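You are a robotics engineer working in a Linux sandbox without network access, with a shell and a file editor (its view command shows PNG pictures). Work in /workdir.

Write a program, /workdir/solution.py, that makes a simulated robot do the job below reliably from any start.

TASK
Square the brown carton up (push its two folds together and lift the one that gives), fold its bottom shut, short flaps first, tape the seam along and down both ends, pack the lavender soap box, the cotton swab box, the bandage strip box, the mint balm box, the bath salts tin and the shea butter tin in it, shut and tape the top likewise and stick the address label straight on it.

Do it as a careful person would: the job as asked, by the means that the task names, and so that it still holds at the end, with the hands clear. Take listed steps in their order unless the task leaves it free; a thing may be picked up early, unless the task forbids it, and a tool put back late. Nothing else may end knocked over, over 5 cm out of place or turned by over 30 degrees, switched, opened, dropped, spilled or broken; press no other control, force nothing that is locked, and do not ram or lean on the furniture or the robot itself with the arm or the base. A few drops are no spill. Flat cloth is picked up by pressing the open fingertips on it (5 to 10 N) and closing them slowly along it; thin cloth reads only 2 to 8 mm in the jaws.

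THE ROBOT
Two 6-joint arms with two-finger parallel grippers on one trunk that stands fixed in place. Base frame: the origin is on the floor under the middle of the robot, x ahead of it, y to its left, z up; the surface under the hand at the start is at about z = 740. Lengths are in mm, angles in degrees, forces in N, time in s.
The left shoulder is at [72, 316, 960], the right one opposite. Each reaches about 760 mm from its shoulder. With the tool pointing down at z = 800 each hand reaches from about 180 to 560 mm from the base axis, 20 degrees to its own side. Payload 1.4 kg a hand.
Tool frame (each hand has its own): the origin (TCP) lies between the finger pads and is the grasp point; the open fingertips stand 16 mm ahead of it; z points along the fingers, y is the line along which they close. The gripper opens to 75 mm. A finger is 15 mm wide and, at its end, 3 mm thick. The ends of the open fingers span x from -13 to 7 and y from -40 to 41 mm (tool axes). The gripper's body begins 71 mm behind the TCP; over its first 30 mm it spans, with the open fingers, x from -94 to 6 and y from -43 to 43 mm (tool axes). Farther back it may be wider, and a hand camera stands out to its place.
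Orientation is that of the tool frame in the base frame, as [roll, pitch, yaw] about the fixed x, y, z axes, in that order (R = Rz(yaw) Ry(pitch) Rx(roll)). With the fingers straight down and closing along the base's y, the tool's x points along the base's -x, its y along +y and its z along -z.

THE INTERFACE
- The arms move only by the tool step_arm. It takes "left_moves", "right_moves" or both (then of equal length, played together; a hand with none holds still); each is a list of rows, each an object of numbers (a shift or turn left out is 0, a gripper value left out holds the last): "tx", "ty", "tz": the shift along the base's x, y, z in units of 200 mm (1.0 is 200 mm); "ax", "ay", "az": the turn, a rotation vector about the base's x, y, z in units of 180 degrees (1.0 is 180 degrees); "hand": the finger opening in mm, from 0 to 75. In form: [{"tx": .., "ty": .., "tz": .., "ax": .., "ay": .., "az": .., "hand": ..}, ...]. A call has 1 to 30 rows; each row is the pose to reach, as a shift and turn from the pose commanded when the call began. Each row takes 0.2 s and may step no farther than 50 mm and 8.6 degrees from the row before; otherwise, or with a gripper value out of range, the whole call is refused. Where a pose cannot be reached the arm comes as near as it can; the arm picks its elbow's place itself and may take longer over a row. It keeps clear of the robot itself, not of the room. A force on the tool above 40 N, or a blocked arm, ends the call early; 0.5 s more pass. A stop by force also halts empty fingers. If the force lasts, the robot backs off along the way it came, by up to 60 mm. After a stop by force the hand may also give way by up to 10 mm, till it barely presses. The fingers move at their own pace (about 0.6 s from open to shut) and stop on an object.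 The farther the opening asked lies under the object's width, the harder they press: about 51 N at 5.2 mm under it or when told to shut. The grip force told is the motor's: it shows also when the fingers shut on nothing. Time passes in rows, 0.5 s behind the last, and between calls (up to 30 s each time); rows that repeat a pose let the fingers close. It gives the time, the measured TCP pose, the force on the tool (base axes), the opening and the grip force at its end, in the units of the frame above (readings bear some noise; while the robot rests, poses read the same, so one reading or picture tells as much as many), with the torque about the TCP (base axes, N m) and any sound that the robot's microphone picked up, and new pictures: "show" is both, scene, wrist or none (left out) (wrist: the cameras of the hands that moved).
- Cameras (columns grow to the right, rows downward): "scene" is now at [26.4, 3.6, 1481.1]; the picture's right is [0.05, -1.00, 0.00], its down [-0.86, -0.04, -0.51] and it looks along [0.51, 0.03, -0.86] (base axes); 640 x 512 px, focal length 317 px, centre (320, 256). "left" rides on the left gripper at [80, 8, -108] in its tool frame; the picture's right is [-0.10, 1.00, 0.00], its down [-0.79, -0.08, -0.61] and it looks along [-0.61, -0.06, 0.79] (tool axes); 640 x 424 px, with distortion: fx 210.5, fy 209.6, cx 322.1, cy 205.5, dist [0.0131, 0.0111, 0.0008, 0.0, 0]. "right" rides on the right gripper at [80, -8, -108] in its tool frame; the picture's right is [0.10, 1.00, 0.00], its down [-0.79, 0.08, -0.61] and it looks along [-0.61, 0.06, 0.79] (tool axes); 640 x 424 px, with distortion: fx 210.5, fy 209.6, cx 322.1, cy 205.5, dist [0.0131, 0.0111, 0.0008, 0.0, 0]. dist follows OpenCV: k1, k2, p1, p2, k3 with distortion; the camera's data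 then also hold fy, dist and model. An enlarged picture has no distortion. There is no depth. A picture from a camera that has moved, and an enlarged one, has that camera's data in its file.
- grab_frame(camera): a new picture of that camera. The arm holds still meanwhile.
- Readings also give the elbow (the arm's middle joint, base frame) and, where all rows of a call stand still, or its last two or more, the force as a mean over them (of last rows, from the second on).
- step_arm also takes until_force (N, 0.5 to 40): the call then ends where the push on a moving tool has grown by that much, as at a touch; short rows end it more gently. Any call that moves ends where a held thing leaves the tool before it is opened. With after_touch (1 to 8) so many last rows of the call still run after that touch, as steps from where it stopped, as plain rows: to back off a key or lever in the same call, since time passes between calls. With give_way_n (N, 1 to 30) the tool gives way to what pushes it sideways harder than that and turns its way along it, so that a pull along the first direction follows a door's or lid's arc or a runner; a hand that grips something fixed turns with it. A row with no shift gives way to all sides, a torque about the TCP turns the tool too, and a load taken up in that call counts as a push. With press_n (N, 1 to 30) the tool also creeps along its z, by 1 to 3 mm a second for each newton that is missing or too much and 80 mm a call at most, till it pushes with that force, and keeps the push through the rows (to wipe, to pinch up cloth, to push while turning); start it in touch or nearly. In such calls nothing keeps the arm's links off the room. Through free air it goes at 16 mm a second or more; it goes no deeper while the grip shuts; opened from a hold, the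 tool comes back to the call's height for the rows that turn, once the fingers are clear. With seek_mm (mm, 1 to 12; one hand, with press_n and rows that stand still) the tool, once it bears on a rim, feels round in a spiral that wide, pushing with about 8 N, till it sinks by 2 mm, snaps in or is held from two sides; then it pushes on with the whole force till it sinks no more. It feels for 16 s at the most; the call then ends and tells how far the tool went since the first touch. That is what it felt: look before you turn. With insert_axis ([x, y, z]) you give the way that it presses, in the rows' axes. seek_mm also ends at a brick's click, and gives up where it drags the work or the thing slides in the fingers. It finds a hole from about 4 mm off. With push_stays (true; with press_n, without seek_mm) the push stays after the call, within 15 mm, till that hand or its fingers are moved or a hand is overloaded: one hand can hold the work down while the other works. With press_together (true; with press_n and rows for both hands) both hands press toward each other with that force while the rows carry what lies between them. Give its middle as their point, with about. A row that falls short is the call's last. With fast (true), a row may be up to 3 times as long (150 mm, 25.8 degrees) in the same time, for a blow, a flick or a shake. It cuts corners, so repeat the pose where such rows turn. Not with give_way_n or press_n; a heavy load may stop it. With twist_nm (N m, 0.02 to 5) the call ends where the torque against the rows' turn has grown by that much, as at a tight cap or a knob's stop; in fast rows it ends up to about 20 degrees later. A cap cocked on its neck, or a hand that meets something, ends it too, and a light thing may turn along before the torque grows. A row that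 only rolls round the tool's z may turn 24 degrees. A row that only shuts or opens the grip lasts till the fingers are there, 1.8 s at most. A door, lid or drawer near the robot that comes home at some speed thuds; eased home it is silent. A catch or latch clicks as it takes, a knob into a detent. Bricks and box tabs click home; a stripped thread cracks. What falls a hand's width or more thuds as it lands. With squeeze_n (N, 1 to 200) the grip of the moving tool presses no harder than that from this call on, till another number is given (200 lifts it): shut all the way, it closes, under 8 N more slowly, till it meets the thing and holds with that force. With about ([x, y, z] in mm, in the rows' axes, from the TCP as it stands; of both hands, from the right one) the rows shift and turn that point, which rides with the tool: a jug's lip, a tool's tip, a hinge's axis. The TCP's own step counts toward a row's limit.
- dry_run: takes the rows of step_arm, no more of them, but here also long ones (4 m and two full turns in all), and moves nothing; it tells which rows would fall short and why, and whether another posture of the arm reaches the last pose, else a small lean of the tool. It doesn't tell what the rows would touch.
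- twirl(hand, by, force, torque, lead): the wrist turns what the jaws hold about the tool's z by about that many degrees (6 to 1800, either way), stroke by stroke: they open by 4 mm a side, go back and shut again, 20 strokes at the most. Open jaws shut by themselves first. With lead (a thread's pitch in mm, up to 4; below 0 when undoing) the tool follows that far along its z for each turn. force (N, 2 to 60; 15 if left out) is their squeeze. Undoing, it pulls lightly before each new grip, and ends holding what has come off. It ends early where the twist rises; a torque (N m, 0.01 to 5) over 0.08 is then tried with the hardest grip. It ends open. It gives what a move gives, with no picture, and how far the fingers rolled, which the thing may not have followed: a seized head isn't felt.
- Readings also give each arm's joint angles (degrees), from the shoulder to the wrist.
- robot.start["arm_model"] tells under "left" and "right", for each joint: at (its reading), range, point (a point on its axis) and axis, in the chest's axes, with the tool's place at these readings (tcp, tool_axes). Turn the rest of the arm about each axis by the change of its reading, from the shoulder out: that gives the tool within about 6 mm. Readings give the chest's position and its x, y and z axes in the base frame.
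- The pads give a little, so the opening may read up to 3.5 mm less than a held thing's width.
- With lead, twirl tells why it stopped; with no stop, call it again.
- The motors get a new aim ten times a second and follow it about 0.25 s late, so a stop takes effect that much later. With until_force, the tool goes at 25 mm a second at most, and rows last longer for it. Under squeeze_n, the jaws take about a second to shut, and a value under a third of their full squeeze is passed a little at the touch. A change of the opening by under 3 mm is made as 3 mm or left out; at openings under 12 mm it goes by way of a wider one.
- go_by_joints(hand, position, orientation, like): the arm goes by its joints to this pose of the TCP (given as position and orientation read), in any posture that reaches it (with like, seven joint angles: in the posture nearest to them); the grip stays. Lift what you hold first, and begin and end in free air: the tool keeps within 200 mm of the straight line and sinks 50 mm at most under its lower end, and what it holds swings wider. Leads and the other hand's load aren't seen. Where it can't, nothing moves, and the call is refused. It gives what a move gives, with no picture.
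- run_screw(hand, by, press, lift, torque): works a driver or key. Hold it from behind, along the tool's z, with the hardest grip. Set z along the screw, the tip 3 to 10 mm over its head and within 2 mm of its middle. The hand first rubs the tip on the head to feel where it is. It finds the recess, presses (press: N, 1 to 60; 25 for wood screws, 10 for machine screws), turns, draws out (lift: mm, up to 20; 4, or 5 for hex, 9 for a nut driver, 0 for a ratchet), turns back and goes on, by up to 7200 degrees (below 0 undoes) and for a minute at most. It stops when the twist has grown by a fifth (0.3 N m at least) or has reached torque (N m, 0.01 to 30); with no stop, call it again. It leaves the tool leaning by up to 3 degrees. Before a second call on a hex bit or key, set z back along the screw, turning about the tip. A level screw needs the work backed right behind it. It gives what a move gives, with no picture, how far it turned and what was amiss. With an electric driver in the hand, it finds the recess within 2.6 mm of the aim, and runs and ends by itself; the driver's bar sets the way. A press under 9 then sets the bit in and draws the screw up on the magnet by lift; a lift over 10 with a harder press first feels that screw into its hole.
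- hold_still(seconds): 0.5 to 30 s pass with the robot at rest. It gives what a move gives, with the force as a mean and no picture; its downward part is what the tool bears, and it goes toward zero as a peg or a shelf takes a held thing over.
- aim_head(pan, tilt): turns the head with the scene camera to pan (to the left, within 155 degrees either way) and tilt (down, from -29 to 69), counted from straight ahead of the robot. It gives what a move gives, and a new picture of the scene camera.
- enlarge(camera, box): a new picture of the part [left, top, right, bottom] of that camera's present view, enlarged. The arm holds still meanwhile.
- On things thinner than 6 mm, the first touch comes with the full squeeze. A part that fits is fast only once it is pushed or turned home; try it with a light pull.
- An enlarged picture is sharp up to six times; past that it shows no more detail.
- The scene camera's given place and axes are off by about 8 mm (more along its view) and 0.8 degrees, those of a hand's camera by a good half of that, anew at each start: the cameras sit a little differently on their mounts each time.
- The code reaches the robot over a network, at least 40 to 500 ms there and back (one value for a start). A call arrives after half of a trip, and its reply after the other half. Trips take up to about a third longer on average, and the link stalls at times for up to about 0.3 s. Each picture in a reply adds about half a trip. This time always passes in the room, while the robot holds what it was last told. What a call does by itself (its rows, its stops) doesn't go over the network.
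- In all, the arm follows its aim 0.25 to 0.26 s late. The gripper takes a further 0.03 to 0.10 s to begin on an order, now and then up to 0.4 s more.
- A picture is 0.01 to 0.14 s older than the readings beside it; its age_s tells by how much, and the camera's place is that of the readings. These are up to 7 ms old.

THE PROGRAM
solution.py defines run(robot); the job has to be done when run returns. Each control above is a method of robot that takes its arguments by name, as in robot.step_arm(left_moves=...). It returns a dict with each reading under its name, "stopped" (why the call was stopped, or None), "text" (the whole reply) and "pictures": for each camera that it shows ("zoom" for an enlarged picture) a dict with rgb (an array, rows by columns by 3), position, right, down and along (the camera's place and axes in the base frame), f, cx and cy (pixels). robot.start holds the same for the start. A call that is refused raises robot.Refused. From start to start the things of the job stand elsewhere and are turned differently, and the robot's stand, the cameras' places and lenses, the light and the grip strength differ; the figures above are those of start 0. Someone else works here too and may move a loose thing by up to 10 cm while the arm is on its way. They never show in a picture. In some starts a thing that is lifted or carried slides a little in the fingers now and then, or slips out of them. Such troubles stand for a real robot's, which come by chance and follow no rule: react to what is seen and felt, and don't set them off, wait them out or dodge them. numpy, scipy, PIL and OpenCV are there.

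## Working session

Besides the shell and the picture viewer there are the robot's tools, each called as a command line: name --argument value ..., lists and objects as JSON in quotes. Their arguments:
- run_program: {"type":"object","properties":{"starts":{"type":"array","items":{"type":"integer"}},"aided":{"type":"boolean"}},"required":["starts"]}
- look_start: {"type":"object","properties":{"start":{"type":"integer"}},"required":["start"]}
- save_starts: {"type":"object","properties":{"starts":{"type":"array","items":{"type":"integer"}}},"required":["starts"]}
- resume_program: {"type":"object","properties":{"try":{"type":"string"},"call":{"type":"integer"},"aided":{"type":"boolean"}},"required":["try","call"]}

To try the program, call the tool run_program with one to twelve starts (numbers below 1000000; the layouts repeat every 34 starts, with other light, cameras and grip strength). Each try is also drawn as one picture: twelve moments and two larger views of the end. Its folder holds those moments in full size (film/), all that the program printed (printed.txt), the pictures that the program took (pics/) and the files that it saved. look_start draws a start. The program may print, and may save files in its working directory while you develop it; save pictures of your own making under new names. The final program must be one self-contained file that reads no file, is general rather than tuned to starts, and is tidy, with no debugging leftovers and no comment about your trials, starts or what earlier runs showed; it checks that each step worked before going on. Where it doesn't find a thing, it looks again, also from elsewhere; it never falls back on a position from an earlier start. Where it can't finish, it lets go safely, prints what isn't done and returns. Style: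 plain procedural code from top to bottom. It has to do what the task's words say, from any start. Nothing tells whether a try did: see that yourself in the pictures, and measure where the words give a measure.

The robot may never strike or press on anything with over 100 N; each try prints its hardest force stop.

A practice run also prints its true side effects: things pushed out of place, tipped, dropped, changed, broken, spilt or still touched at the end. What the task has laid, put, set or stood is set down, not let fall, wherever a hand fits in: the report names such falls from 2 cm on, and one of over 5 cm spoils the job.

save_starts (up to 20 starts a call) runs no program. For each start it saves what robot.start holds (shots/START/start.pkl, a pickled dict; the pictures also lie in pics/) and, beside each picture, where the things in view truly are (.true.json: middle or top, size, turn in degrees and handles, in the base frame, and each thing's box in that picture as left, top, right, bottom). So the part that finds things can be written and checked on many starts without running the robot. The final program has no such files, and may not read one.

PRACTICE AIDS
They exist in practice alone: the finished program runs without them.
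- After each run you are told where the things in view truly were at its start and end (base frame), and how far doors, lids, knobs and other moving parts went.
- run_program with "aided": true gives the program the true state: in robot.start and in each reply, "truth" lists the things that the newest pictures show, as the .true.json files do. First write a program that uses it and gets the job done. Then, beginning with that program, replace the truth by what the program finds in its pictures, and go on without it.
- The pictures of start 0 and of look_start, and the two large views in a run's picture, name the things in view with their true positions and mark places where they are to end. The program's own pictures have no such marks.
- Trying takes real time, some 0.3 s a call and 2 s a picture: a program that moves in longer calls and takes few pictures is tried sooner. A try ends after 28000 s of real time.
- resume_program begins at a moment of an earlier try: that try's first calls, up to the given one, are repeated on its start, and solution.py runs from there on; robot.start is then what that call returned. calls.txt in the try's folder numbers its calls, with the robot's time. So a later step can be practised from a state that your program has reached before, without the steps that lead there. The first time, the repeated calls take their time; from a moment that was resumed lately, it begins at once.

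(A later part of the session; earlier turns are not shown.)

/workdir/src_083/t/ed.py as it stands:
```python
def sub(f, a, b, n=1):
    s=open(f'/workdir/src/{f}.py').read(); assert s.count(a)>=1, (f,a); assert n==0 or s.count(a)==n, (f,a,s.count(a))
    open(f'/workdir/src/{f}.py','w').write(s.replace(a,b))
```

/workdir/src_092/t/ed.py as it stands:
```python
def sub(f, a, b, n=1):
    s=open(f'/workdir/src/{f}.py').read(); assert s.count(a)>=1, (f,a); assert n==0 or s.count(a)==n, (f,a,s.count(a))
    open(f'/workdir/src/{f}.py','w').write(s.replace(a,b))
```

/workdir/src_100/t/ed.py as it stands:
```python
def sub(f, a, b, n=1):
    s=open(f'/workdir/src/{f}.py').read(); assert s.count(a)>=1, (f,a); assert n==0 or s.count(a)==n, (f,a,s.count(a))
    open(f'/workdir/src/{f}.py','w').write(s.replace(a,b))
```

```bash
cd /workdir; for d in runs/106*; do echo "=== $d"; grep -E "touch|10 N|span|^#[0-9]+ 135  |MISHAP|STOPPED|!! s|tape \[" $d/log.txt | sed -E 's/\| l p[^|]*//' | cut -c1-110; done
```

```text
=== runs/106_start143
#75   touch -1.11 378.84
#76   10 N -0.05
#76   span 365.29 366
#79   span 311.31 310
#83 135  | r p[486 -85 868] e[-5 -0 18] a[2 1 -0] F[-2 -8 21] g0
#247   tape [79.1 73.5 59.4 56.3 70.8 67.4]
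#506   tape [74.3 73.6 66.8 48 64.4 71.9]
=== runs/106_start145
#75   touch -1.38 378.80
#76   10 N 1.39
#76   span 365.48 366
#79   span 310.85 310
#83 135  | r p[488 -27 868] e[-5 -0 19] a[2 1 0] F[3 -7 21] g0
#248   tape [71.9 63 51.5 51.7 64.5 69.2]
#388 MISHAP the shea butter tin has been moved
#538   tape [69.3 64.1 54.1 47.7 64.3 72.3]
=== runs/106_start148
#82   touch -0.83 379.04
#83   10 N 2.50
#83   span 365.30 366
#86   span 313.35 310
#90 135  | r p[483 18 869] e[-5 -0 21] a[3 2 0] F[-4 -10 21] g0
#254   tape [78.1 72.1 61.2 50.4 58.9 69.3]
#356 MISHAP the shea butter tin has been moved
#506   tape [70.9 69.2 61.9 37.2 57 72.4]
=== runs/106_start150
#82   touch -1.28 379.48
#83   10 N 0.18
#83   span 363.48 366
#86   span 314.04 310
#90 135  | r p[486 -73 869] e[-5 -1 19] a[2 1 0] F[-2 -9 21] g0
#255   tape [71.5 66.5 55.9 46.6 63 68.7]
#304   !! stopped in row 7 (left hand): the held thing left the tool; the commanded pose is now the measured o
#304 MISHAP stopped in row 7 (left hand): the held thing left the tool; the commanded pose is now the measured
#313 MISHAP the lavender soap box has been moved
#377   !! stopped in row 7 (left hand): the held thing left the tool; the commanded pose is now the measured o
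#377 MISHAP stopped in row 7 (left hand): the held thing left the tool; the commanded pose is now the measured
#412 MISHAP the bath salts tin has been moved
#439   !! stopped in row 4 (left hand): the held thing left the tool; the commanded pose is now the measured o
#439 MISHAP stopped in row 4 (left hand): the held thing left the tool; the commanded pose is now the measured
#587   tape [62.5 58.6 53.6 29.1 58.4 68.2]
#653   tape [63.4 58.6 54.6 29.2 56 70.2]
#662   !! stopped in row 7 (right hand): the held thing left the tool; the commanded pose is now the measured 
#662 MISHAP stopped in row 7 (right hand): the held thing left the tool; the commanded pose is now the measure
#669   tape [63.1 58.9 54.8 30 55.5 70.2]
#682 STOPPED the tape gun is not to be seen
=== runs/106_start151
#75   touch -0.65 377.46
#76   10 N 0.94
#76   span 366.84 366
#79   span 314.35 310
#83 135  | r p[435 -133 868] e[-5 -0 17] a[2 1 -0] F[0 -10 26] g0
#248   tape [76 72.8 68.6 43.6 61.7 69.5]
#507   tape [69.2 72 71.2 60.3 51.1 70]
=== runs/106_start153
#75   touch -1.40 378.85
#76   10 N 0.49
#76   span 365.56 366
#79   span 314.38 310
#83 135  | r p[468 -26 869] e[-5 -0 20] a[2 1 0] F[-2 -9 22] g0
#248   tape [74.6 65.9 51.2 63.2 70.3 71.1]
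#296   !! stopped in row 7 (left hand): the held thing left the tool; the commanded pose is now the measured o
#296 MISHAP stopped in row 7 (left hand): the held thing left the tool; the commanded pose is now the measured
#521   tape [65 62.3 43.2 63.5 68.4 69.7]
=== runs/106_start154
#75   touch -0.82 377.67
#76   10 N 1.86
#76   span 365.49 366
#79   span 311.51 310
#83 135  | r p[483 -82 869] e[-5 -1 19] a[2 1 -0] F[3 -8 24] g0
#249   tape [81.8 77.1 70.2 45.5 62.8 71.1]
#308 MISHAP the cotton swab box has been moved
#516   tape [79.4 77.4 74.4 61.2 57.9 73]
=== runs/106_start156
#75   touch -1.60 379.57
#76   10 N 1.23
#76   span 364.21 366
#79   span 312.55 310
#83 135  | r p[482 13 868] e[-4 -0 20] a[3 1 -0] F[1 -8 21] g0
#246   tape [70.4 62.9 50.8 59.4 68.8 67.6]
#496   tape [59 56.9 44.6 57.4 64.6 70.6]
```

```bash
cd /workdir; cat src/h_tape.py; tail -32 runs/106_start150/log.txt | cut -c1-220
```

```text
# ---------------------------------------------------------------- taping

# In the gun's axes: x from the handle to the head, z upward as it lies.
ROLLER, GUN_MIDDLE, GUN_WEIGHT = vec(235, -34, 0), vec(108, 16, 0), 4.2
HUB = np.array([edge for radius in (36, 52) for edge in circle(radius, 28, 77, -27)[3:9]])[..., [0, 2, 1]]


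def gun_hold(origin, G, flipped, weight=GUN_WEIGHT, force=np.zeros(3)):
    """The command for the right hand on the gun's handle, under the gun's weight and a force on its roller.
    Flipped: with the hand's camera toward the gun's head, which is how it can tape."""
    target = origin + G @ vec(52 if flipped else 25, 0, -4), G @ tool_axes(-Z, X if flipped else -X)
    return braced('right', target, [(origin + G @ GUN_MIDDLE, -weight * Z), (origin + G @ ROLLER, force)])


def over_gun(gun, flipped, height, weight=0):
    return gun_hold(gun[0] + height * Z, rot(Z, gun[1]), flipped, weight)


def holds_gun():
    return 'flipped' in state and 16 < gap('right') < 28


def hub_place(robot):
    """Where the right hand's camera sees the tape roll, in the plane of the finger pads."""
    view = hand_view(robot, 'right', (np.zeros(3), rot(X, 90)))
    fit = max((fit_edges(view, HUB + side * Z, vec(0, -12), 0, vec(24, 32), 0) for side in (-4, 0, 4)), key=lambda fit: fit[2])
    say('  hub', fit[0][:2], fit[2])  # dbg
    return fit[0]


def check_gun(robot):
    if not holds_gun() or state['flipped'] and norm(hub_place(robot) - state['hub']) > 14:
        raise Mishap('the tape gun has slid in the fingers')


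def take_gun(robot, flipped):
    gun = state['gun']
    move(robot, right=[over_gun(gun, flipped, 130), over_gun(gun, flipped, 55)], grips={'right': 56}, rest=1)
    if not handle_shows(look(robot, gun[0], 120), gun):
        doubt(gun, 'the tape gun')
    move(robot, right=over_gun(gun, flipped, 0), mm=12, rest=1)
    grip(robot, 'right', 0, squeeze_n=200)
    state['flipped'] = flipped
    if not holds_gun():
        raise Mishap('the fingers have missed the handle')
    state.setdefault('gun home', gun)
    if flipped:
        state['hub'] = hub_place(robot)
    move(robot, right=[over_gun(gun, flipped, height, GUN_WEIGHT) for height in (3, 45)], mm=12, rest=1)
    check_gun(robot)


def lay_gun(robot):
    """Brings the gun over its place and lowers it in steps till the board bears it, for it may hang low in the fingers."""
    gun, flipped = state['gun'], state['flipped']
    if pose('right')[0][2] > gun[0][2] + 60:
        move(robot, right=over_gun(gun, flipped, 190 if flipped else 110, GUN_WEIGHT), mm=22, deg=5.5)
    for height in range(46, 3, -7):
        move(robot, right=over_gun(gun, flipped, height, GUN_WEIGHT), mm=16, rest=1)
        say('   lay', height, pose('right')[0][2] - gun[0][2] + 4 - height)  # dbg
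        if pose('right')[0][2] > gun[0][2] + height + 4:
            break
    else:
        move(robot, right=over_gun(gun, flipped, 0), mm=8, rest=2)
    del state['flipped']
    grip(robot, 'right', 56)
    move(robot, right=over_gun(gun, flipped, 80), mm=20)
    park(robot, 'right')


def turning_place():
    """Where the gun can lie crosswise on its board, so that the hand can take it the other way round."""
    label, yaw = state['label']
    return level(label + rot(Z, yaw) @ vec(-142, 143, 0), GUN_LEVEL), yaw - 90


def shift_gun(robot, place, mm, deg):
    """Looks for the gun and lays it on a place, unless it lies that near to it."""
    for _ in range(3):
        state['gun'] = find_gun(robot, *state['gun'])
        if close_to(state['gun'], place, mm, deg):
            return
        take_gun(robot, False)
        move(robot, right=over_gun(state['gun'], False, 110, GUN_WEIGHT), mm=15)
        state['gun'] = place
        lay_gun(robot)
    raise Trouble('the tape gun does not stay where it is laid')


def hold_flaps(robot, top):
    """The left hand's open fingertips press both long flaps shut, near their left end."""
    place, R = spot(top, -74), slant(30, top[1])
    move(robot, left=[tip_pose(place + h * Z, R) for h in (130, 60)], grips={'left': 58})
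    move(robot, left=[pushing('left', place + h * Z, R, -f * Z) for h, f in ((35, 0), (20, 6), (5, 12))], mm=7)
    felt = bear_down(robot, 'left', place, R, 16)
    hands('holding', ['left']); see('holding')  # dbg
    if felt[2] > place[2] + 12:
        raise Mishap('the flaps do not close')


def tape_seam(robot):
    """Rolls the tape up the right end, along the seam and down the left end, and tips the gun onto its blade.
    The roller feels for each face; the left hand holds the carton all the while."""
    top = lid_of(2)
    u, v = frame(top[1])
    axes, trim = np.column_stack([u, v, Z]), np.zeros(3)

    def roller():
        p, R = pose('right')
        return (p + R @ tool_axes(-Z, X).T @ (ROLLER - vec(52, 0, -4)) - top[0]) @ axes

    def command(along, above, lean, force_u=0, force_z=0):
        G = rot(v, -lean) @ np.column_stack([-Z, u, -v])
        return gun_hold(top[0] + axes @ (vec(along, 0, above) + trim) - G @ ROLLER, G, True, force=force_u * u + force_z * Z)

    def roll(*way, free=(0, 1, 0), mm=8):
        move(robot, right=[command(*w) for w in way], mm=mm, deg=3, rest=1)
        trim[:] = np.clip(trim + 0.7 * vec(*free) * (vec(way[-1][0], 0, way[-1][1]) - roller()), -15, 15)
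        say('   roller', way[-1], roller(), trim)  # dbg
        return roller()

    def up_right_end():
        state['heard'] = ''
        roll((150, -56, 0), mm=15, free=(1, 1, 1))
        roll((140, -56, 0), free=(1, 1, 1))
        wall = roll((122, -56, 0, 4))[0]
        wall = roll((wall, -56, 0, 7))[0]
        if abs(wall - 120) > 16:
            raise Mishap('the roller has missed the end of the carton')
        roll((wall, -15, 0, 7, -2))
        if 'rip' not in state['heard']:
            raise Mishap('the tape has not caught')
        for above in range(-6, 35, 5):
            along, _, face = roll((wall - 3, above, 0, 2.5, -2))
            if along < wall - 9:
                break
        along, _, face = roll((along, face - 3, 0, 2, 8))
        face = roll((along - 6, face, 0, 2, 9))[2]
        if abs(face - 9) > 16:
            raise Mishap('the roller has missed the top of the carton')
        return wall, face

    def along_seam(wall, face):
        roll((wall - 70, face, 0, 2, 9), free=(1, 1, 0))
        roll((wall - 114, face, 5, 2, 9), free=(1, 1, 0))
        move(robot, left=[up(pose('left'), h) for h in (0, 25)], mm=12)
        move(robot, left=[tip_pose(spot(top, -90, 60, 35), slant(45, -65)), tip_pose(aside + 12 * Z, R)], grips={'left': 0}, mm=20)
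        move(robot, left=tip_pose(aside - 2 * Z, R), mm=6)
        aside[:] = bear_down(robot, 'left', aside, R, 20)
        hands('aside'); see('aside', top[0], 180)  # dbg
        face = roll((-30, face, 20, 2, 9), (-60, face, 40, 2, 9), free=(1, 1, 0))[2]
        return wall / 2 - 186, roll((-85, face, 54, 2, 9), free=(1, 1, 0))[2]

    def down_left_end(end, face):
        roll((end + 26, face, 54, 2, 8), free=(1, 1, 0))
        for along in end + vec(20, 15, 10, 5, 0):
            if roll((along, face, 54, 1, 6))[2] < face - 8:
                break
        roll((end, face - 14, 54, 0, 2), (end - 2, face - 24, 54, 0, 1), free=(0, 1, 1))
        move(robot, left=pushing('left', aside, R, -20 * Z - 4 * u), mm=6)
        end = roll((end, face - 24, 54, -4, 1), free=(0, 1, 1))[0]
        roll((end, face - 24, 54, -7, 1))
        roll((end, face - 40, 54, -7, 2), (end, face - 70, 52, -7, 2))
        state['heard'] = ''
        for lean in (44, 37, 30, 23):
            roll((end, face - 70, lean, -5, 0))
            if 'snap' in state['heard']:
                break
    aside, R = spot(top, -40, 63), slant(55, -82)
    move(robot, right=over_gun(state['gun'], True, 190, GUN_WEIGHT), mm=15, rest=2)
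    hold_flaps(robot, top)
    move(robot, right=[command(180, 90, 0), command(180, 20, 0)], mm=20, deg=5, rest=1)
    try:
        check_gun(robot)
        down_left_end(*along_seam(*up_right_end()))
    finally:
        along, _, above = roller()
        clear, lean = np.clip(along + 50 * np.sign(along) * (above < 0), -180, 180), 35 * (along < -40)
        move(robot, right=command(clear, above + 10, lean), mm=8)
        move(robot, right=[command(clear, 50, lean), command(max(clear, -60), 70, 5)], mm=20, deg=5)
        move(robot, left=[up(pose('left'), h) for h in (0, 25)], mm=10)
        move(robot, left=[(pose('left')[0] + 90 * Z + 80 * Y, pose('left')[1]), PARK['left']])


def tape_once(robot):
    bring_to(robot, taping_place())
    shift_gun(robot, turning_place(), 30, 20)
    take_gun(robot, True)
    tape_seam(robot)
    lay_gun(robot)


#632   !!  rip
#632    roller [-128.6 -17 54 -4 1] [-122.9 -0 -21.2] [11.5 3.6 7.3]
#633    roller [-122.9 -17 54 -7 1] [-117.7 1.4 -18.3] [11.5 2.6 7.3]
#634   !!  rip, snap, rip
#634    roller [-122.9 -63 52 -7 2] [-117.7 -1.2 -64.4] [11.5 3.4 7.3]
#635   !!  snap
#635    roller [-122.9 -63 44 -5 0] [-118.9 1.3 -62] [11.5 2.5 7.3]
#641    lay 46 2.40
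#642    lay 39 2.47
#643    lay 32 1.53
#644    lay 25 1.97
#645    lay 18 1.85
#646    lay 11 2.01
#647    lay 4 2.08
#652   saw (98, (90, 90)) [471.5 -28.5] -40.4 score 0.92 0.75 0.67 err [-1.3 -7] -0.4
#653   tape [63.4 58.6 54.6 29.2 56 70.2]
#654   saw red tape gun [409.8 -380.3] -87.7 score 0.70 1.00 err [-3.2 -3.3] 1.3
#656   handle 1.00 0.00
#659   hub [6.9 13.5] 0.80
#661   hub [6.4 12.5] 0.77
#662   !! stopped in row 7 (right hand): the held thing left the tool; the commanded pose is now the measured one thud
#662 MISHAP stopped in row 7 (right hand): the held thing left the tool; the commanded pose is now the measured one
#663   !!  thud
#668   saw (98, (90, 90)) [471.1 -28.3] -40.4 score 0.90 0.73 0.67 err [-1.7 -6.8] -0.4
#669   tape [63.1 58.9 54.8 30 55.5 70.2]
#670   saw red tape gun [377.8 -393.8] -89.3 score 0.26 0.00
#671   saw red tape gun [306.7 -264.1] -91.6 score 0.41 0.00
#673   saw red tape gun [306.5 -258.6] -90.3 score 0.44 0.00
#676   saw red tape gun [306 -262.5] -89.2 score 0.43 0.00
#682 STOPPED the tape gun is not to be seen
#683 END c[521 36 790] y-40.0 t90 
#683 END [565 -434 824] y-88.0 t0 None
```

```bash
cd /workdir; cat src/e_things.py | sed -n 60,179p; cat src/t/v2.py; ls runs/106_start150/pics | tail -30 | tr '\n' ' '
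```

```text
        rise = side * size[1] * Y
    faces = [size[2] > 20 and unit(np.cross(b - a, rise)) @ unit(eye - a) > 0.06 for a, b in foot]
    return [*(foot + rise), *foot[faces], *[(a, a + rise) for i, (a, _) in enumerate(foot) if faces[i] != faces[i - 1]]]


def item_fit(view, name, guess, mm, deg):
    """An item's place, yaw and size as it lies, near a guess of these, and how well its edges and its colour fit there."""
    (_, hues, saturation), floor, size = ITEMS[name], guess[0][2], guess[2]
    place, yaw, score = fit_edges(view, solid(view, guess, size, floor), *guess[:2], mm, 0 if is_round(size) else deg)
    share = np.mean([colour_share(view, patch(level(place, floor + h * size[2]), yaw, 0.7 * size[0], 0.7 * size[1]), hues, saturation)
                     for h in (0.2, 0.9)])
    return (level(place, floor), yaw, size), score * min(1, 0.7 + 1.5 * share) * (share > 0.03)


def item_in(view, name, centre, half, tipped=False):
    """An item that stands within half mm of a centre, or None. Tipped: it may also lie on another of its sides."""
    (a, b, c), hues, saturation = ITEMS[name]
    fits = [item_fit(view, name, (level(seed, BOARD), yaw, size), 28, 15)
            for seed in colour_spots(view, level(centre, BOARD + 0.6 * c), half, hues, saturation)
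            for size in {(a, b, c), (a, c, b), (b, c, a)} if tipped or size == (a, b, c)
            for yaw in range(0, 180, 180 if is_round(size) else 30)]
    box, score = max(fits, key=lambda fit: fit[1], default=(None, 0))
    noted(name, *(box or (None, None))[:2], score, *(box[2:] if tipped and box else ()))  # dbg
    return box if score > (0.52 if a == b else 0.56) else None


def find_item(robot, name, near, half, tipped=False):
    return search(robot, 'the ' + name, lambda view, more: item_in(view, name, near, half + more, tipped), level(near, BOARD + 30), half + 40)


def find_label(robot, near, half):
    """Place and yaw of the label on its feeder."""
    def finder(view, more):
        place, yaw, score = fit_edges(view, rectangle(*LABEL, FEEDER_TOP), near, 0, half + more, 12)
        _, saturation, _ = hsv(colours(view, patch(level(place, FEEDER_TOP), yaw, LABEL[0] - 10, LABEL[1] - 10)))
        noted('address label', place, yaw - 90, score)  # dbg
        return (level(place, FEEDER_TOP), yaw) if score > 0.75 and np.median(saturation) < 0.2 else None
    return search(robot, 'the label', finder, level(near, FEEDER_TOP), half + 80)


GUN_EDGES = rectangle(125, 22, GUN_LEVEL + 17, 2.5) + circle(53, GUN_LEVEL + 24, 129, 27) + circle(36, GUN_LEVEL + 24, 129, 27)


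def handle_shows(view, gun):
    """Whether the free end of the gun's red handle is just where it should be."""
    red = [colour_share(view, patch(spot(gun, along, 0, 17), gun[1], length, 14), (-20, 15), 0.5).mean() for along, length in ((-35, 36), (-98, 16))]
    say('  handle', *red)  # dbg
    return red[0] > 0.75 and red[1] < 0.3


def find_gun(robot, near, yaw):
    """Place of the middle of the gun's handle, and the bearing from there to its head."""
    def finder(view, more):
        place, turn, score = fit_edges(view, GUN_EDGES, near, yaw, 50 + more / 1.5, 12 + more / 4)
        red = colour_share(view, patch(level(place, GUN_LEVEL + 17), turn, 90, 12), (-20, 15), 0.5).mean()
        noted('red tape gun', place + rot(Z, turn) @ vec(93, 17, 0), turn, score, red)  # dbg
        return (level(place, GUN_LEVEL), turn) if score > 0.55 and red > 0.5 else None
    return search(robot, 'the tape gun', finder, level(near, GUN_LEVEL) + 70 * frame(yaw)[0], 210)


def carton_edges(view, box, shape):
    if shape == 'flat':
        slots = [((x, 50 * end, TABLE + 8), (x, 122 * end, TABLE + 8)) for x in (-40, -34) for end in (-1, 1)]
        return solid(view, box, LYING[shape], TABLE) + slots
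    if shape in LYING:
        return solid(view, box, LYING[shape], TABLE)
    height, (short, long) = shape
    edges = solid(view, box, (LENGTH, WIDTH, height), TABLE)
    hinges, edges = edges[:4], edges[4:]
    for (a, b), angle, lower in zip(hinges, (long, short) * 2, (0, 4) * 2):
        a, b = a + 4 * unit(b - a) - lower * Z, b - 4 * unit(b - a) - lower * Z
        flap = FLAP * (cs(angle)[0] * Z + cs(angle)[1] * unit(np.cross(Z, b - a)))
        edges += [(a, b)] * (angle > 30) + [(a, a + flap), (a + flap, b + flap), (b + flap, b)] * (angle < 65)
    return edges


def carton_in(view, shape, box, mm, deg, shear=0.0):
    """The carton's place and yaw near a guess, and how well the shape fits. Shear shifts its back wall along u."""
    for reach in ((mm, deg), (4, 2)):
        edges = np.array(carton_edges(view, box, shape))
        edges[..., 0] += shear * (edges[..., 2] - TABLE if shape in LYING else edges[..., 1]) / WIDTH
        place, yaw, score = fit_edges(view, edges, *box, *reach)
        box = level(place, TABLE), yaw
    return box, score


def find_carton(robot, *shapes, mm=50, deg=16):
    """Looks where the carton has got to and which of some shapes it has, and keeps both in mind."""
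    def merit(fit):
        return fit[1] / CLEAR[fit[2] if fit[2] in LYING else fit[2][1]]

    def finder(view, more):
        fits = [(*carton_in(view, shape, state['carton'], mm + more / 2, deg + more / 5, shear), shape)
                for shape in shapes for shear in SHEARS.get(shape, (0,) if shape in LYING else (0, 8))]
        best = max(fits, key=merit)
        noted(best[2], *best[0], merit(best), *[merit(f) for f in fits if f[2] != best[2]])  # dbg
        return (best[0], best[2]) if merit(best) > (0.66 if best[2] == (UPRIGHT, SHUT) else 0.8) else None
    shapes = shapes or (state['shape'],)
    height = max(LYING[shape][2] if shape in LYING else shape[0] + FLAP for shape in shapes)
    state['carton'], state['shape'] = search(robot, 'the carton', finder, spot(state['carton'], height=height / 2), 220 + mm)
    return state['carton']


def tape_shows(robot):
    """Whether both edges of the tape show all along the seam and down the left end."""
    box, top = state['carton'], TABLE + state['shape'][0] + 2
    view = look(robot, level(box[0], top - 40), 200)
    stretches = [((along - 20, top), (along + 20, top)) for along in range(-88, 89, 44)] + [((-112, top - 14), (-112, top - 44))]
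    scores = [fit_edges(view, [[(along, across, z) for along, z in ends] for across in (-24, 24)], *box, 5, 0)[2] for ends in stretches]
    say('  tape', 100 * np.array(scores))  # dbg
    return min(scores) > 0.35


def doubt(box, what):
    """A thing is not to be seen where it was. Unless it was found there again after the last such doubt, it has been moved."""
    if not close_to(box, state['doubted'], 4, 5):
        state['doubted'] = box
        raise Mishap(f'{what} has been moved')


#!/usr/bin/env python3
"""v2.py cols width RUN:call ..."""
import sys, glob, os
from PIL import Image, ImageDraw
cols, w = int(sys.argv[1]), int(sys.argv[2]); want = sys.argv[3:]
h = int(w * .8); W = Image.new('RGB', (cols * w, -(-len(want) // cols) * h))
for i, a in enumerate(want):
    r, c = a.split(':'); c = int(c)
    d = (glob.glob(f'/workdir/runs/{r}') or glob.glob(f'/workdir/runs/{r}*'))[0]
    calls = [int(l.split()[0]) for l in open(d + '/calls.txt') if 'enlarge' in l]
    fs = sorted(glob.glob(d + '/pics/*_zoom.png'), key=lambda f: int(os.path.basename(f).split('_')[0]))
    z = dict(zip(calls[::-1], fs[::-1]))
    m = Image.open(z[c]).convert('RGB').resize((w, h), Image.LANCZOS); dr = ImageDraw.Draw(m); dr.rectangle([0, 0, 110, 12], fill='black'); dr.text((2, 0), a, fill='yellow')
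    W.paste(m, (i % cols * w, i // cols * h))
W.save('/workdir/pics/m.png')
710_zoom.json 710_zoom.png 712_zoom.json 712_zoom.png 715_right.json 715_right.png 717_right.json 717_right.png 724_zoom.json 724_zoom.png 725_zoom.json 725_zoom.png 726_zoom.json 726_zoom.png 727_zoom.json 727_zoom.png 728_scene.json 728_scene.png 729_zoom.json 729_zoom.png 730_scene.json 730_scene.png 731_scene.json 731_scene.png 732_zoom.json 732_zoom.png 733_scene.json 733_scene.png 739_scene.json 739_scene.png 
```

```bash
cd /workdir; python3 src/t/v2.py 2 640 106_start150:587 106_start150:653 106_start148:506 106_start150:670; grep -h "  tape \[" runs/0[89]*/log.txt runs/10*/log.txt | awk -F'[][]' '{print $2}' | python3 -c "
import sys,numpy as np
a=np.array([[float(x) for x in l.split()] for l in sys.stdin if len(l.split())==6])
print(len(a)); print(a[np.argsort(a.min(1))][:14])"; cat src/c_vision.py
```

```text
60
[[16.6  6.   6.6 31.1 51.  68.3]
 [62.5 58.6 53.6 29.1 58.4 68.2]
 [63.4 58.6 54.6 29.2 56.  70.2]
 [63.1 58.9 54.8 30.  55.5 70.2]
 [70.9 69.2 61.9 37.2 57.  72.4]
 [72.1 68.5 60.  37.5 62.2 69.8]
 [64.2 58.5 39.8 59.3 65.8 74.8]
 [65.  62.3 43.2 63.5 68.4 69.7]
 [73.6 71.5 65.  43.3 62.2 74. ]
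 [75.6 71.2 67.2 43.3 56.4 71.5]
 [76.  72.8 68.6 43.6 61.7 69.5]
 [76.9 70.4 61.  44.2 54.6 66.2]
 [59.  56.9 44.6 57.4 64.6 70.6]
 [76.4 70.6 63.  44.7 54.1 65.3]]
# ---------------------------------------------------------------- seeing

def corrected(picture, error):
    """A picture of the head camera with its place (eye) and axes (right, down, along) put right."""
    axes = from_rotvec(error[3:]) @ np.column_stack([picture[k] for k in ('right', 'down', 'along')])
    return {**picture, 'eye': picture['position'] + error[:3], 'axes': axes}


def project(view, points):
    d = (points - view['eye']) @ view['axes']
    return d[..., :2] / d[..., 2:] * view['f'] + [view['cx'] - 0.5, view['cy'] - 0.5]


def sighted(view, pixel, z):
    """The point at height z that a pixel shows."""
    ray = view['axes'] @ vec(pixel[0] + 0.5 - view['cx'], pixel[1] + 0.5 - view['cy'], view['f'])
    return view['eye'] + ray * (z - view['eye'][2]) / ray[2]


def px_per_mm(view, point):
    return view['f'] / ((point - view['eye']) @ view['axes'][:, 2])


def look_wide(robot, pan=0, tilt=56):
    state['now'] = robot.aim_head(pan=pan, tilt=tilt)
    state['wide'] = state['now']['pictures']['scene']
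    return corrected(state['wide'], state['camera_error'])


def look(robot, point, half):
    """An enlarged picture that reaches half mm to either side of a point."""
    wide = corrected(state['wide'], state['camera_error'])
    size = min(half * px_per_mm(wide, point), 319) * vec(1, 0.8)
    middle = np.clip(project(wide, point), size, vec(640, 512) - size)
    reply = robot.enlarge(camera='scene', box=[int(a) for a in (*(middle - size), *(middle + size))])
    looked(reply)  # dbg
    return corrected(reply['pictures']['zoom'], state['camera_error'])


def hand_view(robot, hand, target=None):
    """A picture of a hand's camera, its place and axes being those that it has with the TCP at a target, or where it is."""
    view = corrected(robot.grab_frame(camera=hand)['pictures'][hand], np.zeros(6))
    (p, R), (true_p, true_R) = chain(hand, motor_angles(hand), AS_READ)[4:], target or pose(hand)
    return {**view, 'eye': true_p + true_R @ R.T @ (view['eye'] - p), 'axes': true_R @ R.T @ view['axes']}


def colours(view, points):
    """The colours that a picture shows at an array (rows, columns, 3) of points."""
    return cv2.remap(view['rgb'], project(view, points).astype('f4'), None, cv2.INTER_LINEAR)


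def hsv(rgb):
    """Hue in degrees, saturation and brightness from 0 to 1."""
    return cv2.cvtColor(rgb.astype('f4') / 255, cv2.COLOR_RGB2HSV).transpose(2, 0, 1)


def patch(centre, yaw, length, width, step=2.0):
    """A level grid of points about a centre."""
    u, v = frame(yaw)
    a, b = (np.arange(-size / 2, size / 2 + 0.01, step) for size in (length, width))
    return centre + a[:, None, None] * u + b[None, :, None] * v


def ring(*corners):
    return list(zip(corners, corners[1:] + corners[:1]))


def rectangle(length, width, z, along=0.0, across=0.0):
    return ring(*[(along + a * length / 2, across + b * width / 2, z) for a, b in ((-1, -1), (1, -1), (1, 1), (-1, 1))])


def circle(radius, z, along=0.0, across=0.0):
    return ring(*[(along + 1.02 * radius * cs(a)[0], across + 1.02 * radius * cs(a)[1], z) for a in range(0, 360, 30)])


def edge_scores(view, image, pieces, places, yaw, reach):
    """For each place of a thing, how clearly the picture shows its edges there, from 0 to 1."""
    points = pieces @ rot(Z, yaw).T
    ends = project(view, points[:, [0, -1]] + places.mean(0))
    across = (ends[:, 1] - ends[:, 0])[:, ::-1] * vec(1, -1)
    across *= reach / np.linalg.norm(across, axis=1, keepdims=True)
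    pixels = project(view, places[:, None, None] + points)
    sides = [cv2.remap(image, (pixels + s * across[:, None]).reshape(len(places), -1, 2).astype('f4'), None,
                       cv2.INTER_LINEAR, borderMode=cv2.BORDER_REPLICATE) for s in (-1, 1)]
    contrast = np.linalg.norm((sides[0] - sides[1]).reshape(*pixels.shape[:3], 3).mean(2), axis=2)
    return (contrast / (contrast + 0.15)).mean(1)


def fit_edges(view, edges, place, yaw, mm, deg):
    """Slides a thing's edges by up to mm (one figure, or one for x and y each) and turns them by up to deg about a guess,
    till they lie on those in the picture. Gives place, yaw and score."""
    pieces = []
    for a, b in np.array(edges, float):
        n = int(np.ceil(norm(b - a) / 45))
        pieces += list(np.linspace(a, b, 6 * n + 2)[1:-1].reshape(n, 6, 3))
    pieces, place, mm = np.array(pieces), level(place, 0), mm * np.ones(2)
    per_mm, scale = np.degrees(1 / np.linalg.norm(pieces[..., :2], axis=2).max()), px_per_mm(view, place + pieces.mean((0, 1)))
    picture, best = np.log(view['rgb'].astype('f4') + 12), [(0, place, yaw)]
    for step, keep in ((4, 5), (1.4, 2), (0.5, 1)):
        blur = max(0.8, 0.45 * step * scale)
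        image, found = cv2.GaussianBlur(picture, (0, 0), blur), []
        grid = np.stack(np.meshgrid(*[step * np.arange(-n, n + 1) for n in np.ceil(mm / step - 0.2)], 0), -1).reshape(-1, 3)
        for _, p, a in best:
            for turn in np.linspace(-deg, deg, 2 * int(deg / step / per_mm + 0.9) + 1):
                scores = edge_scores(view, image, pieces, p + grid, a + turn, 1.5 * blur)
                found += [(float(scores[i]), p + grid[i], a + turn) for i in np.argsort(-scores)[:12]]
        best = []
        for f in sorted(found, key=lambda f: -f[0]):
            if len(best) < keep and all(norm(f[1] - b[1]) + abs(f[2] - b[2]) / per_mm > 2.5 * step for b in best):
                best.append(f)
        mm, deg = step * (mm > 0), step * per_mm * (deg > 0)
    return best[0][1], best[0][2], best[0][0]
```

View /workdir/pics/m.png

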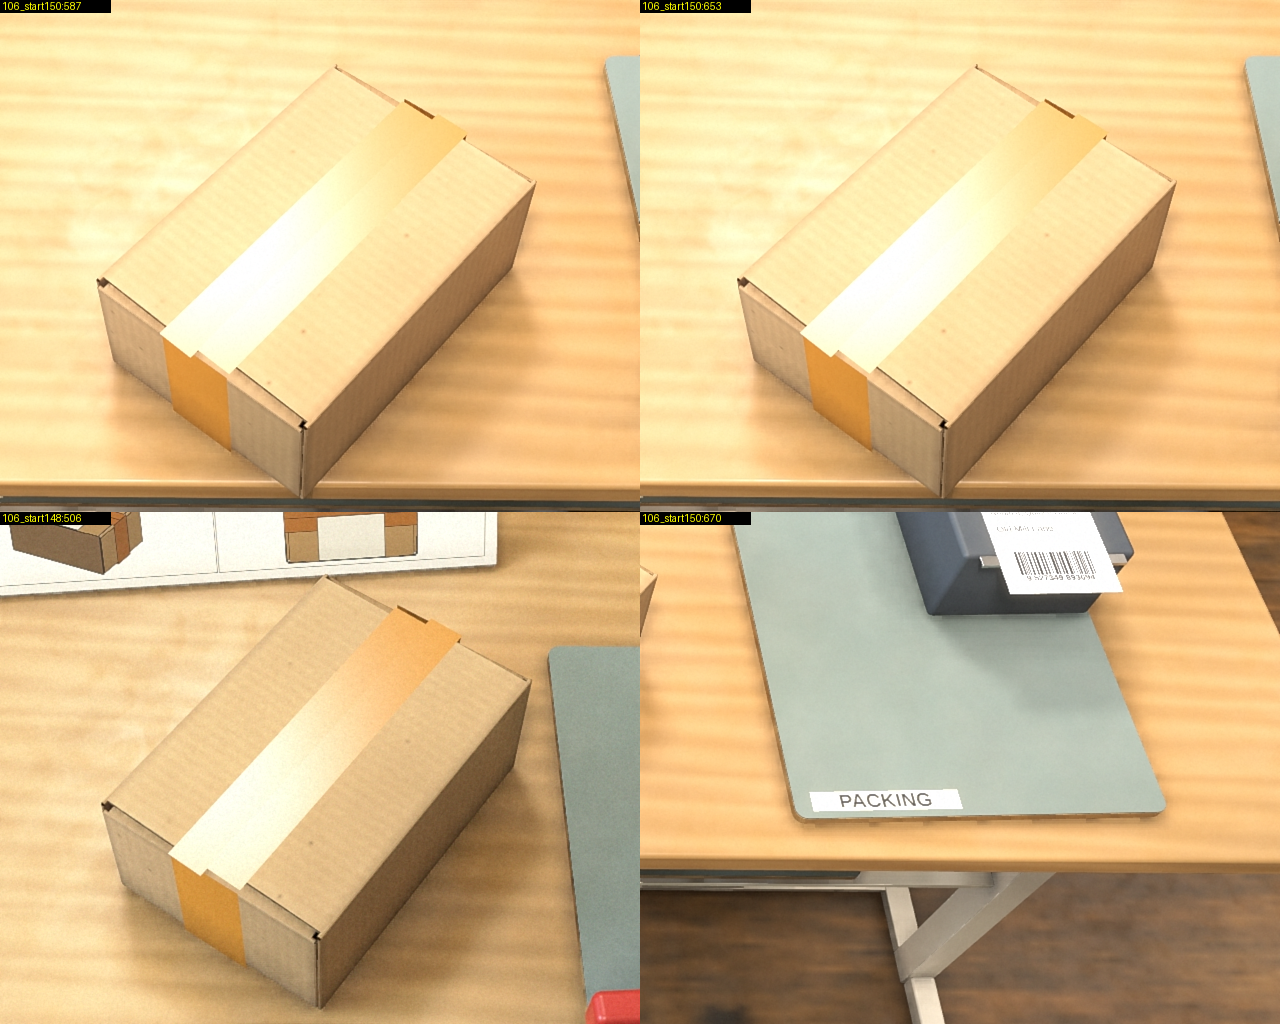

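```bash
cd /workdir; python3 - <<'E'
import sys; sys.path.insert(0,'/workdir/src/t')
from ed import sub
sub('e_things','"""Whether both edges of the tape show all along the seam and down the left end."""','"""Whether both edges of the tape show all along the seam and down the left end. Glare may make one stretch faint."""')
sub('e_things','    return min(scores) > 0.35\n','    return min(scores) > 0.15 and sorted(scores)[1] > 0.35\n')
E
python3 src/mk.py
```

```text
(no output)
```

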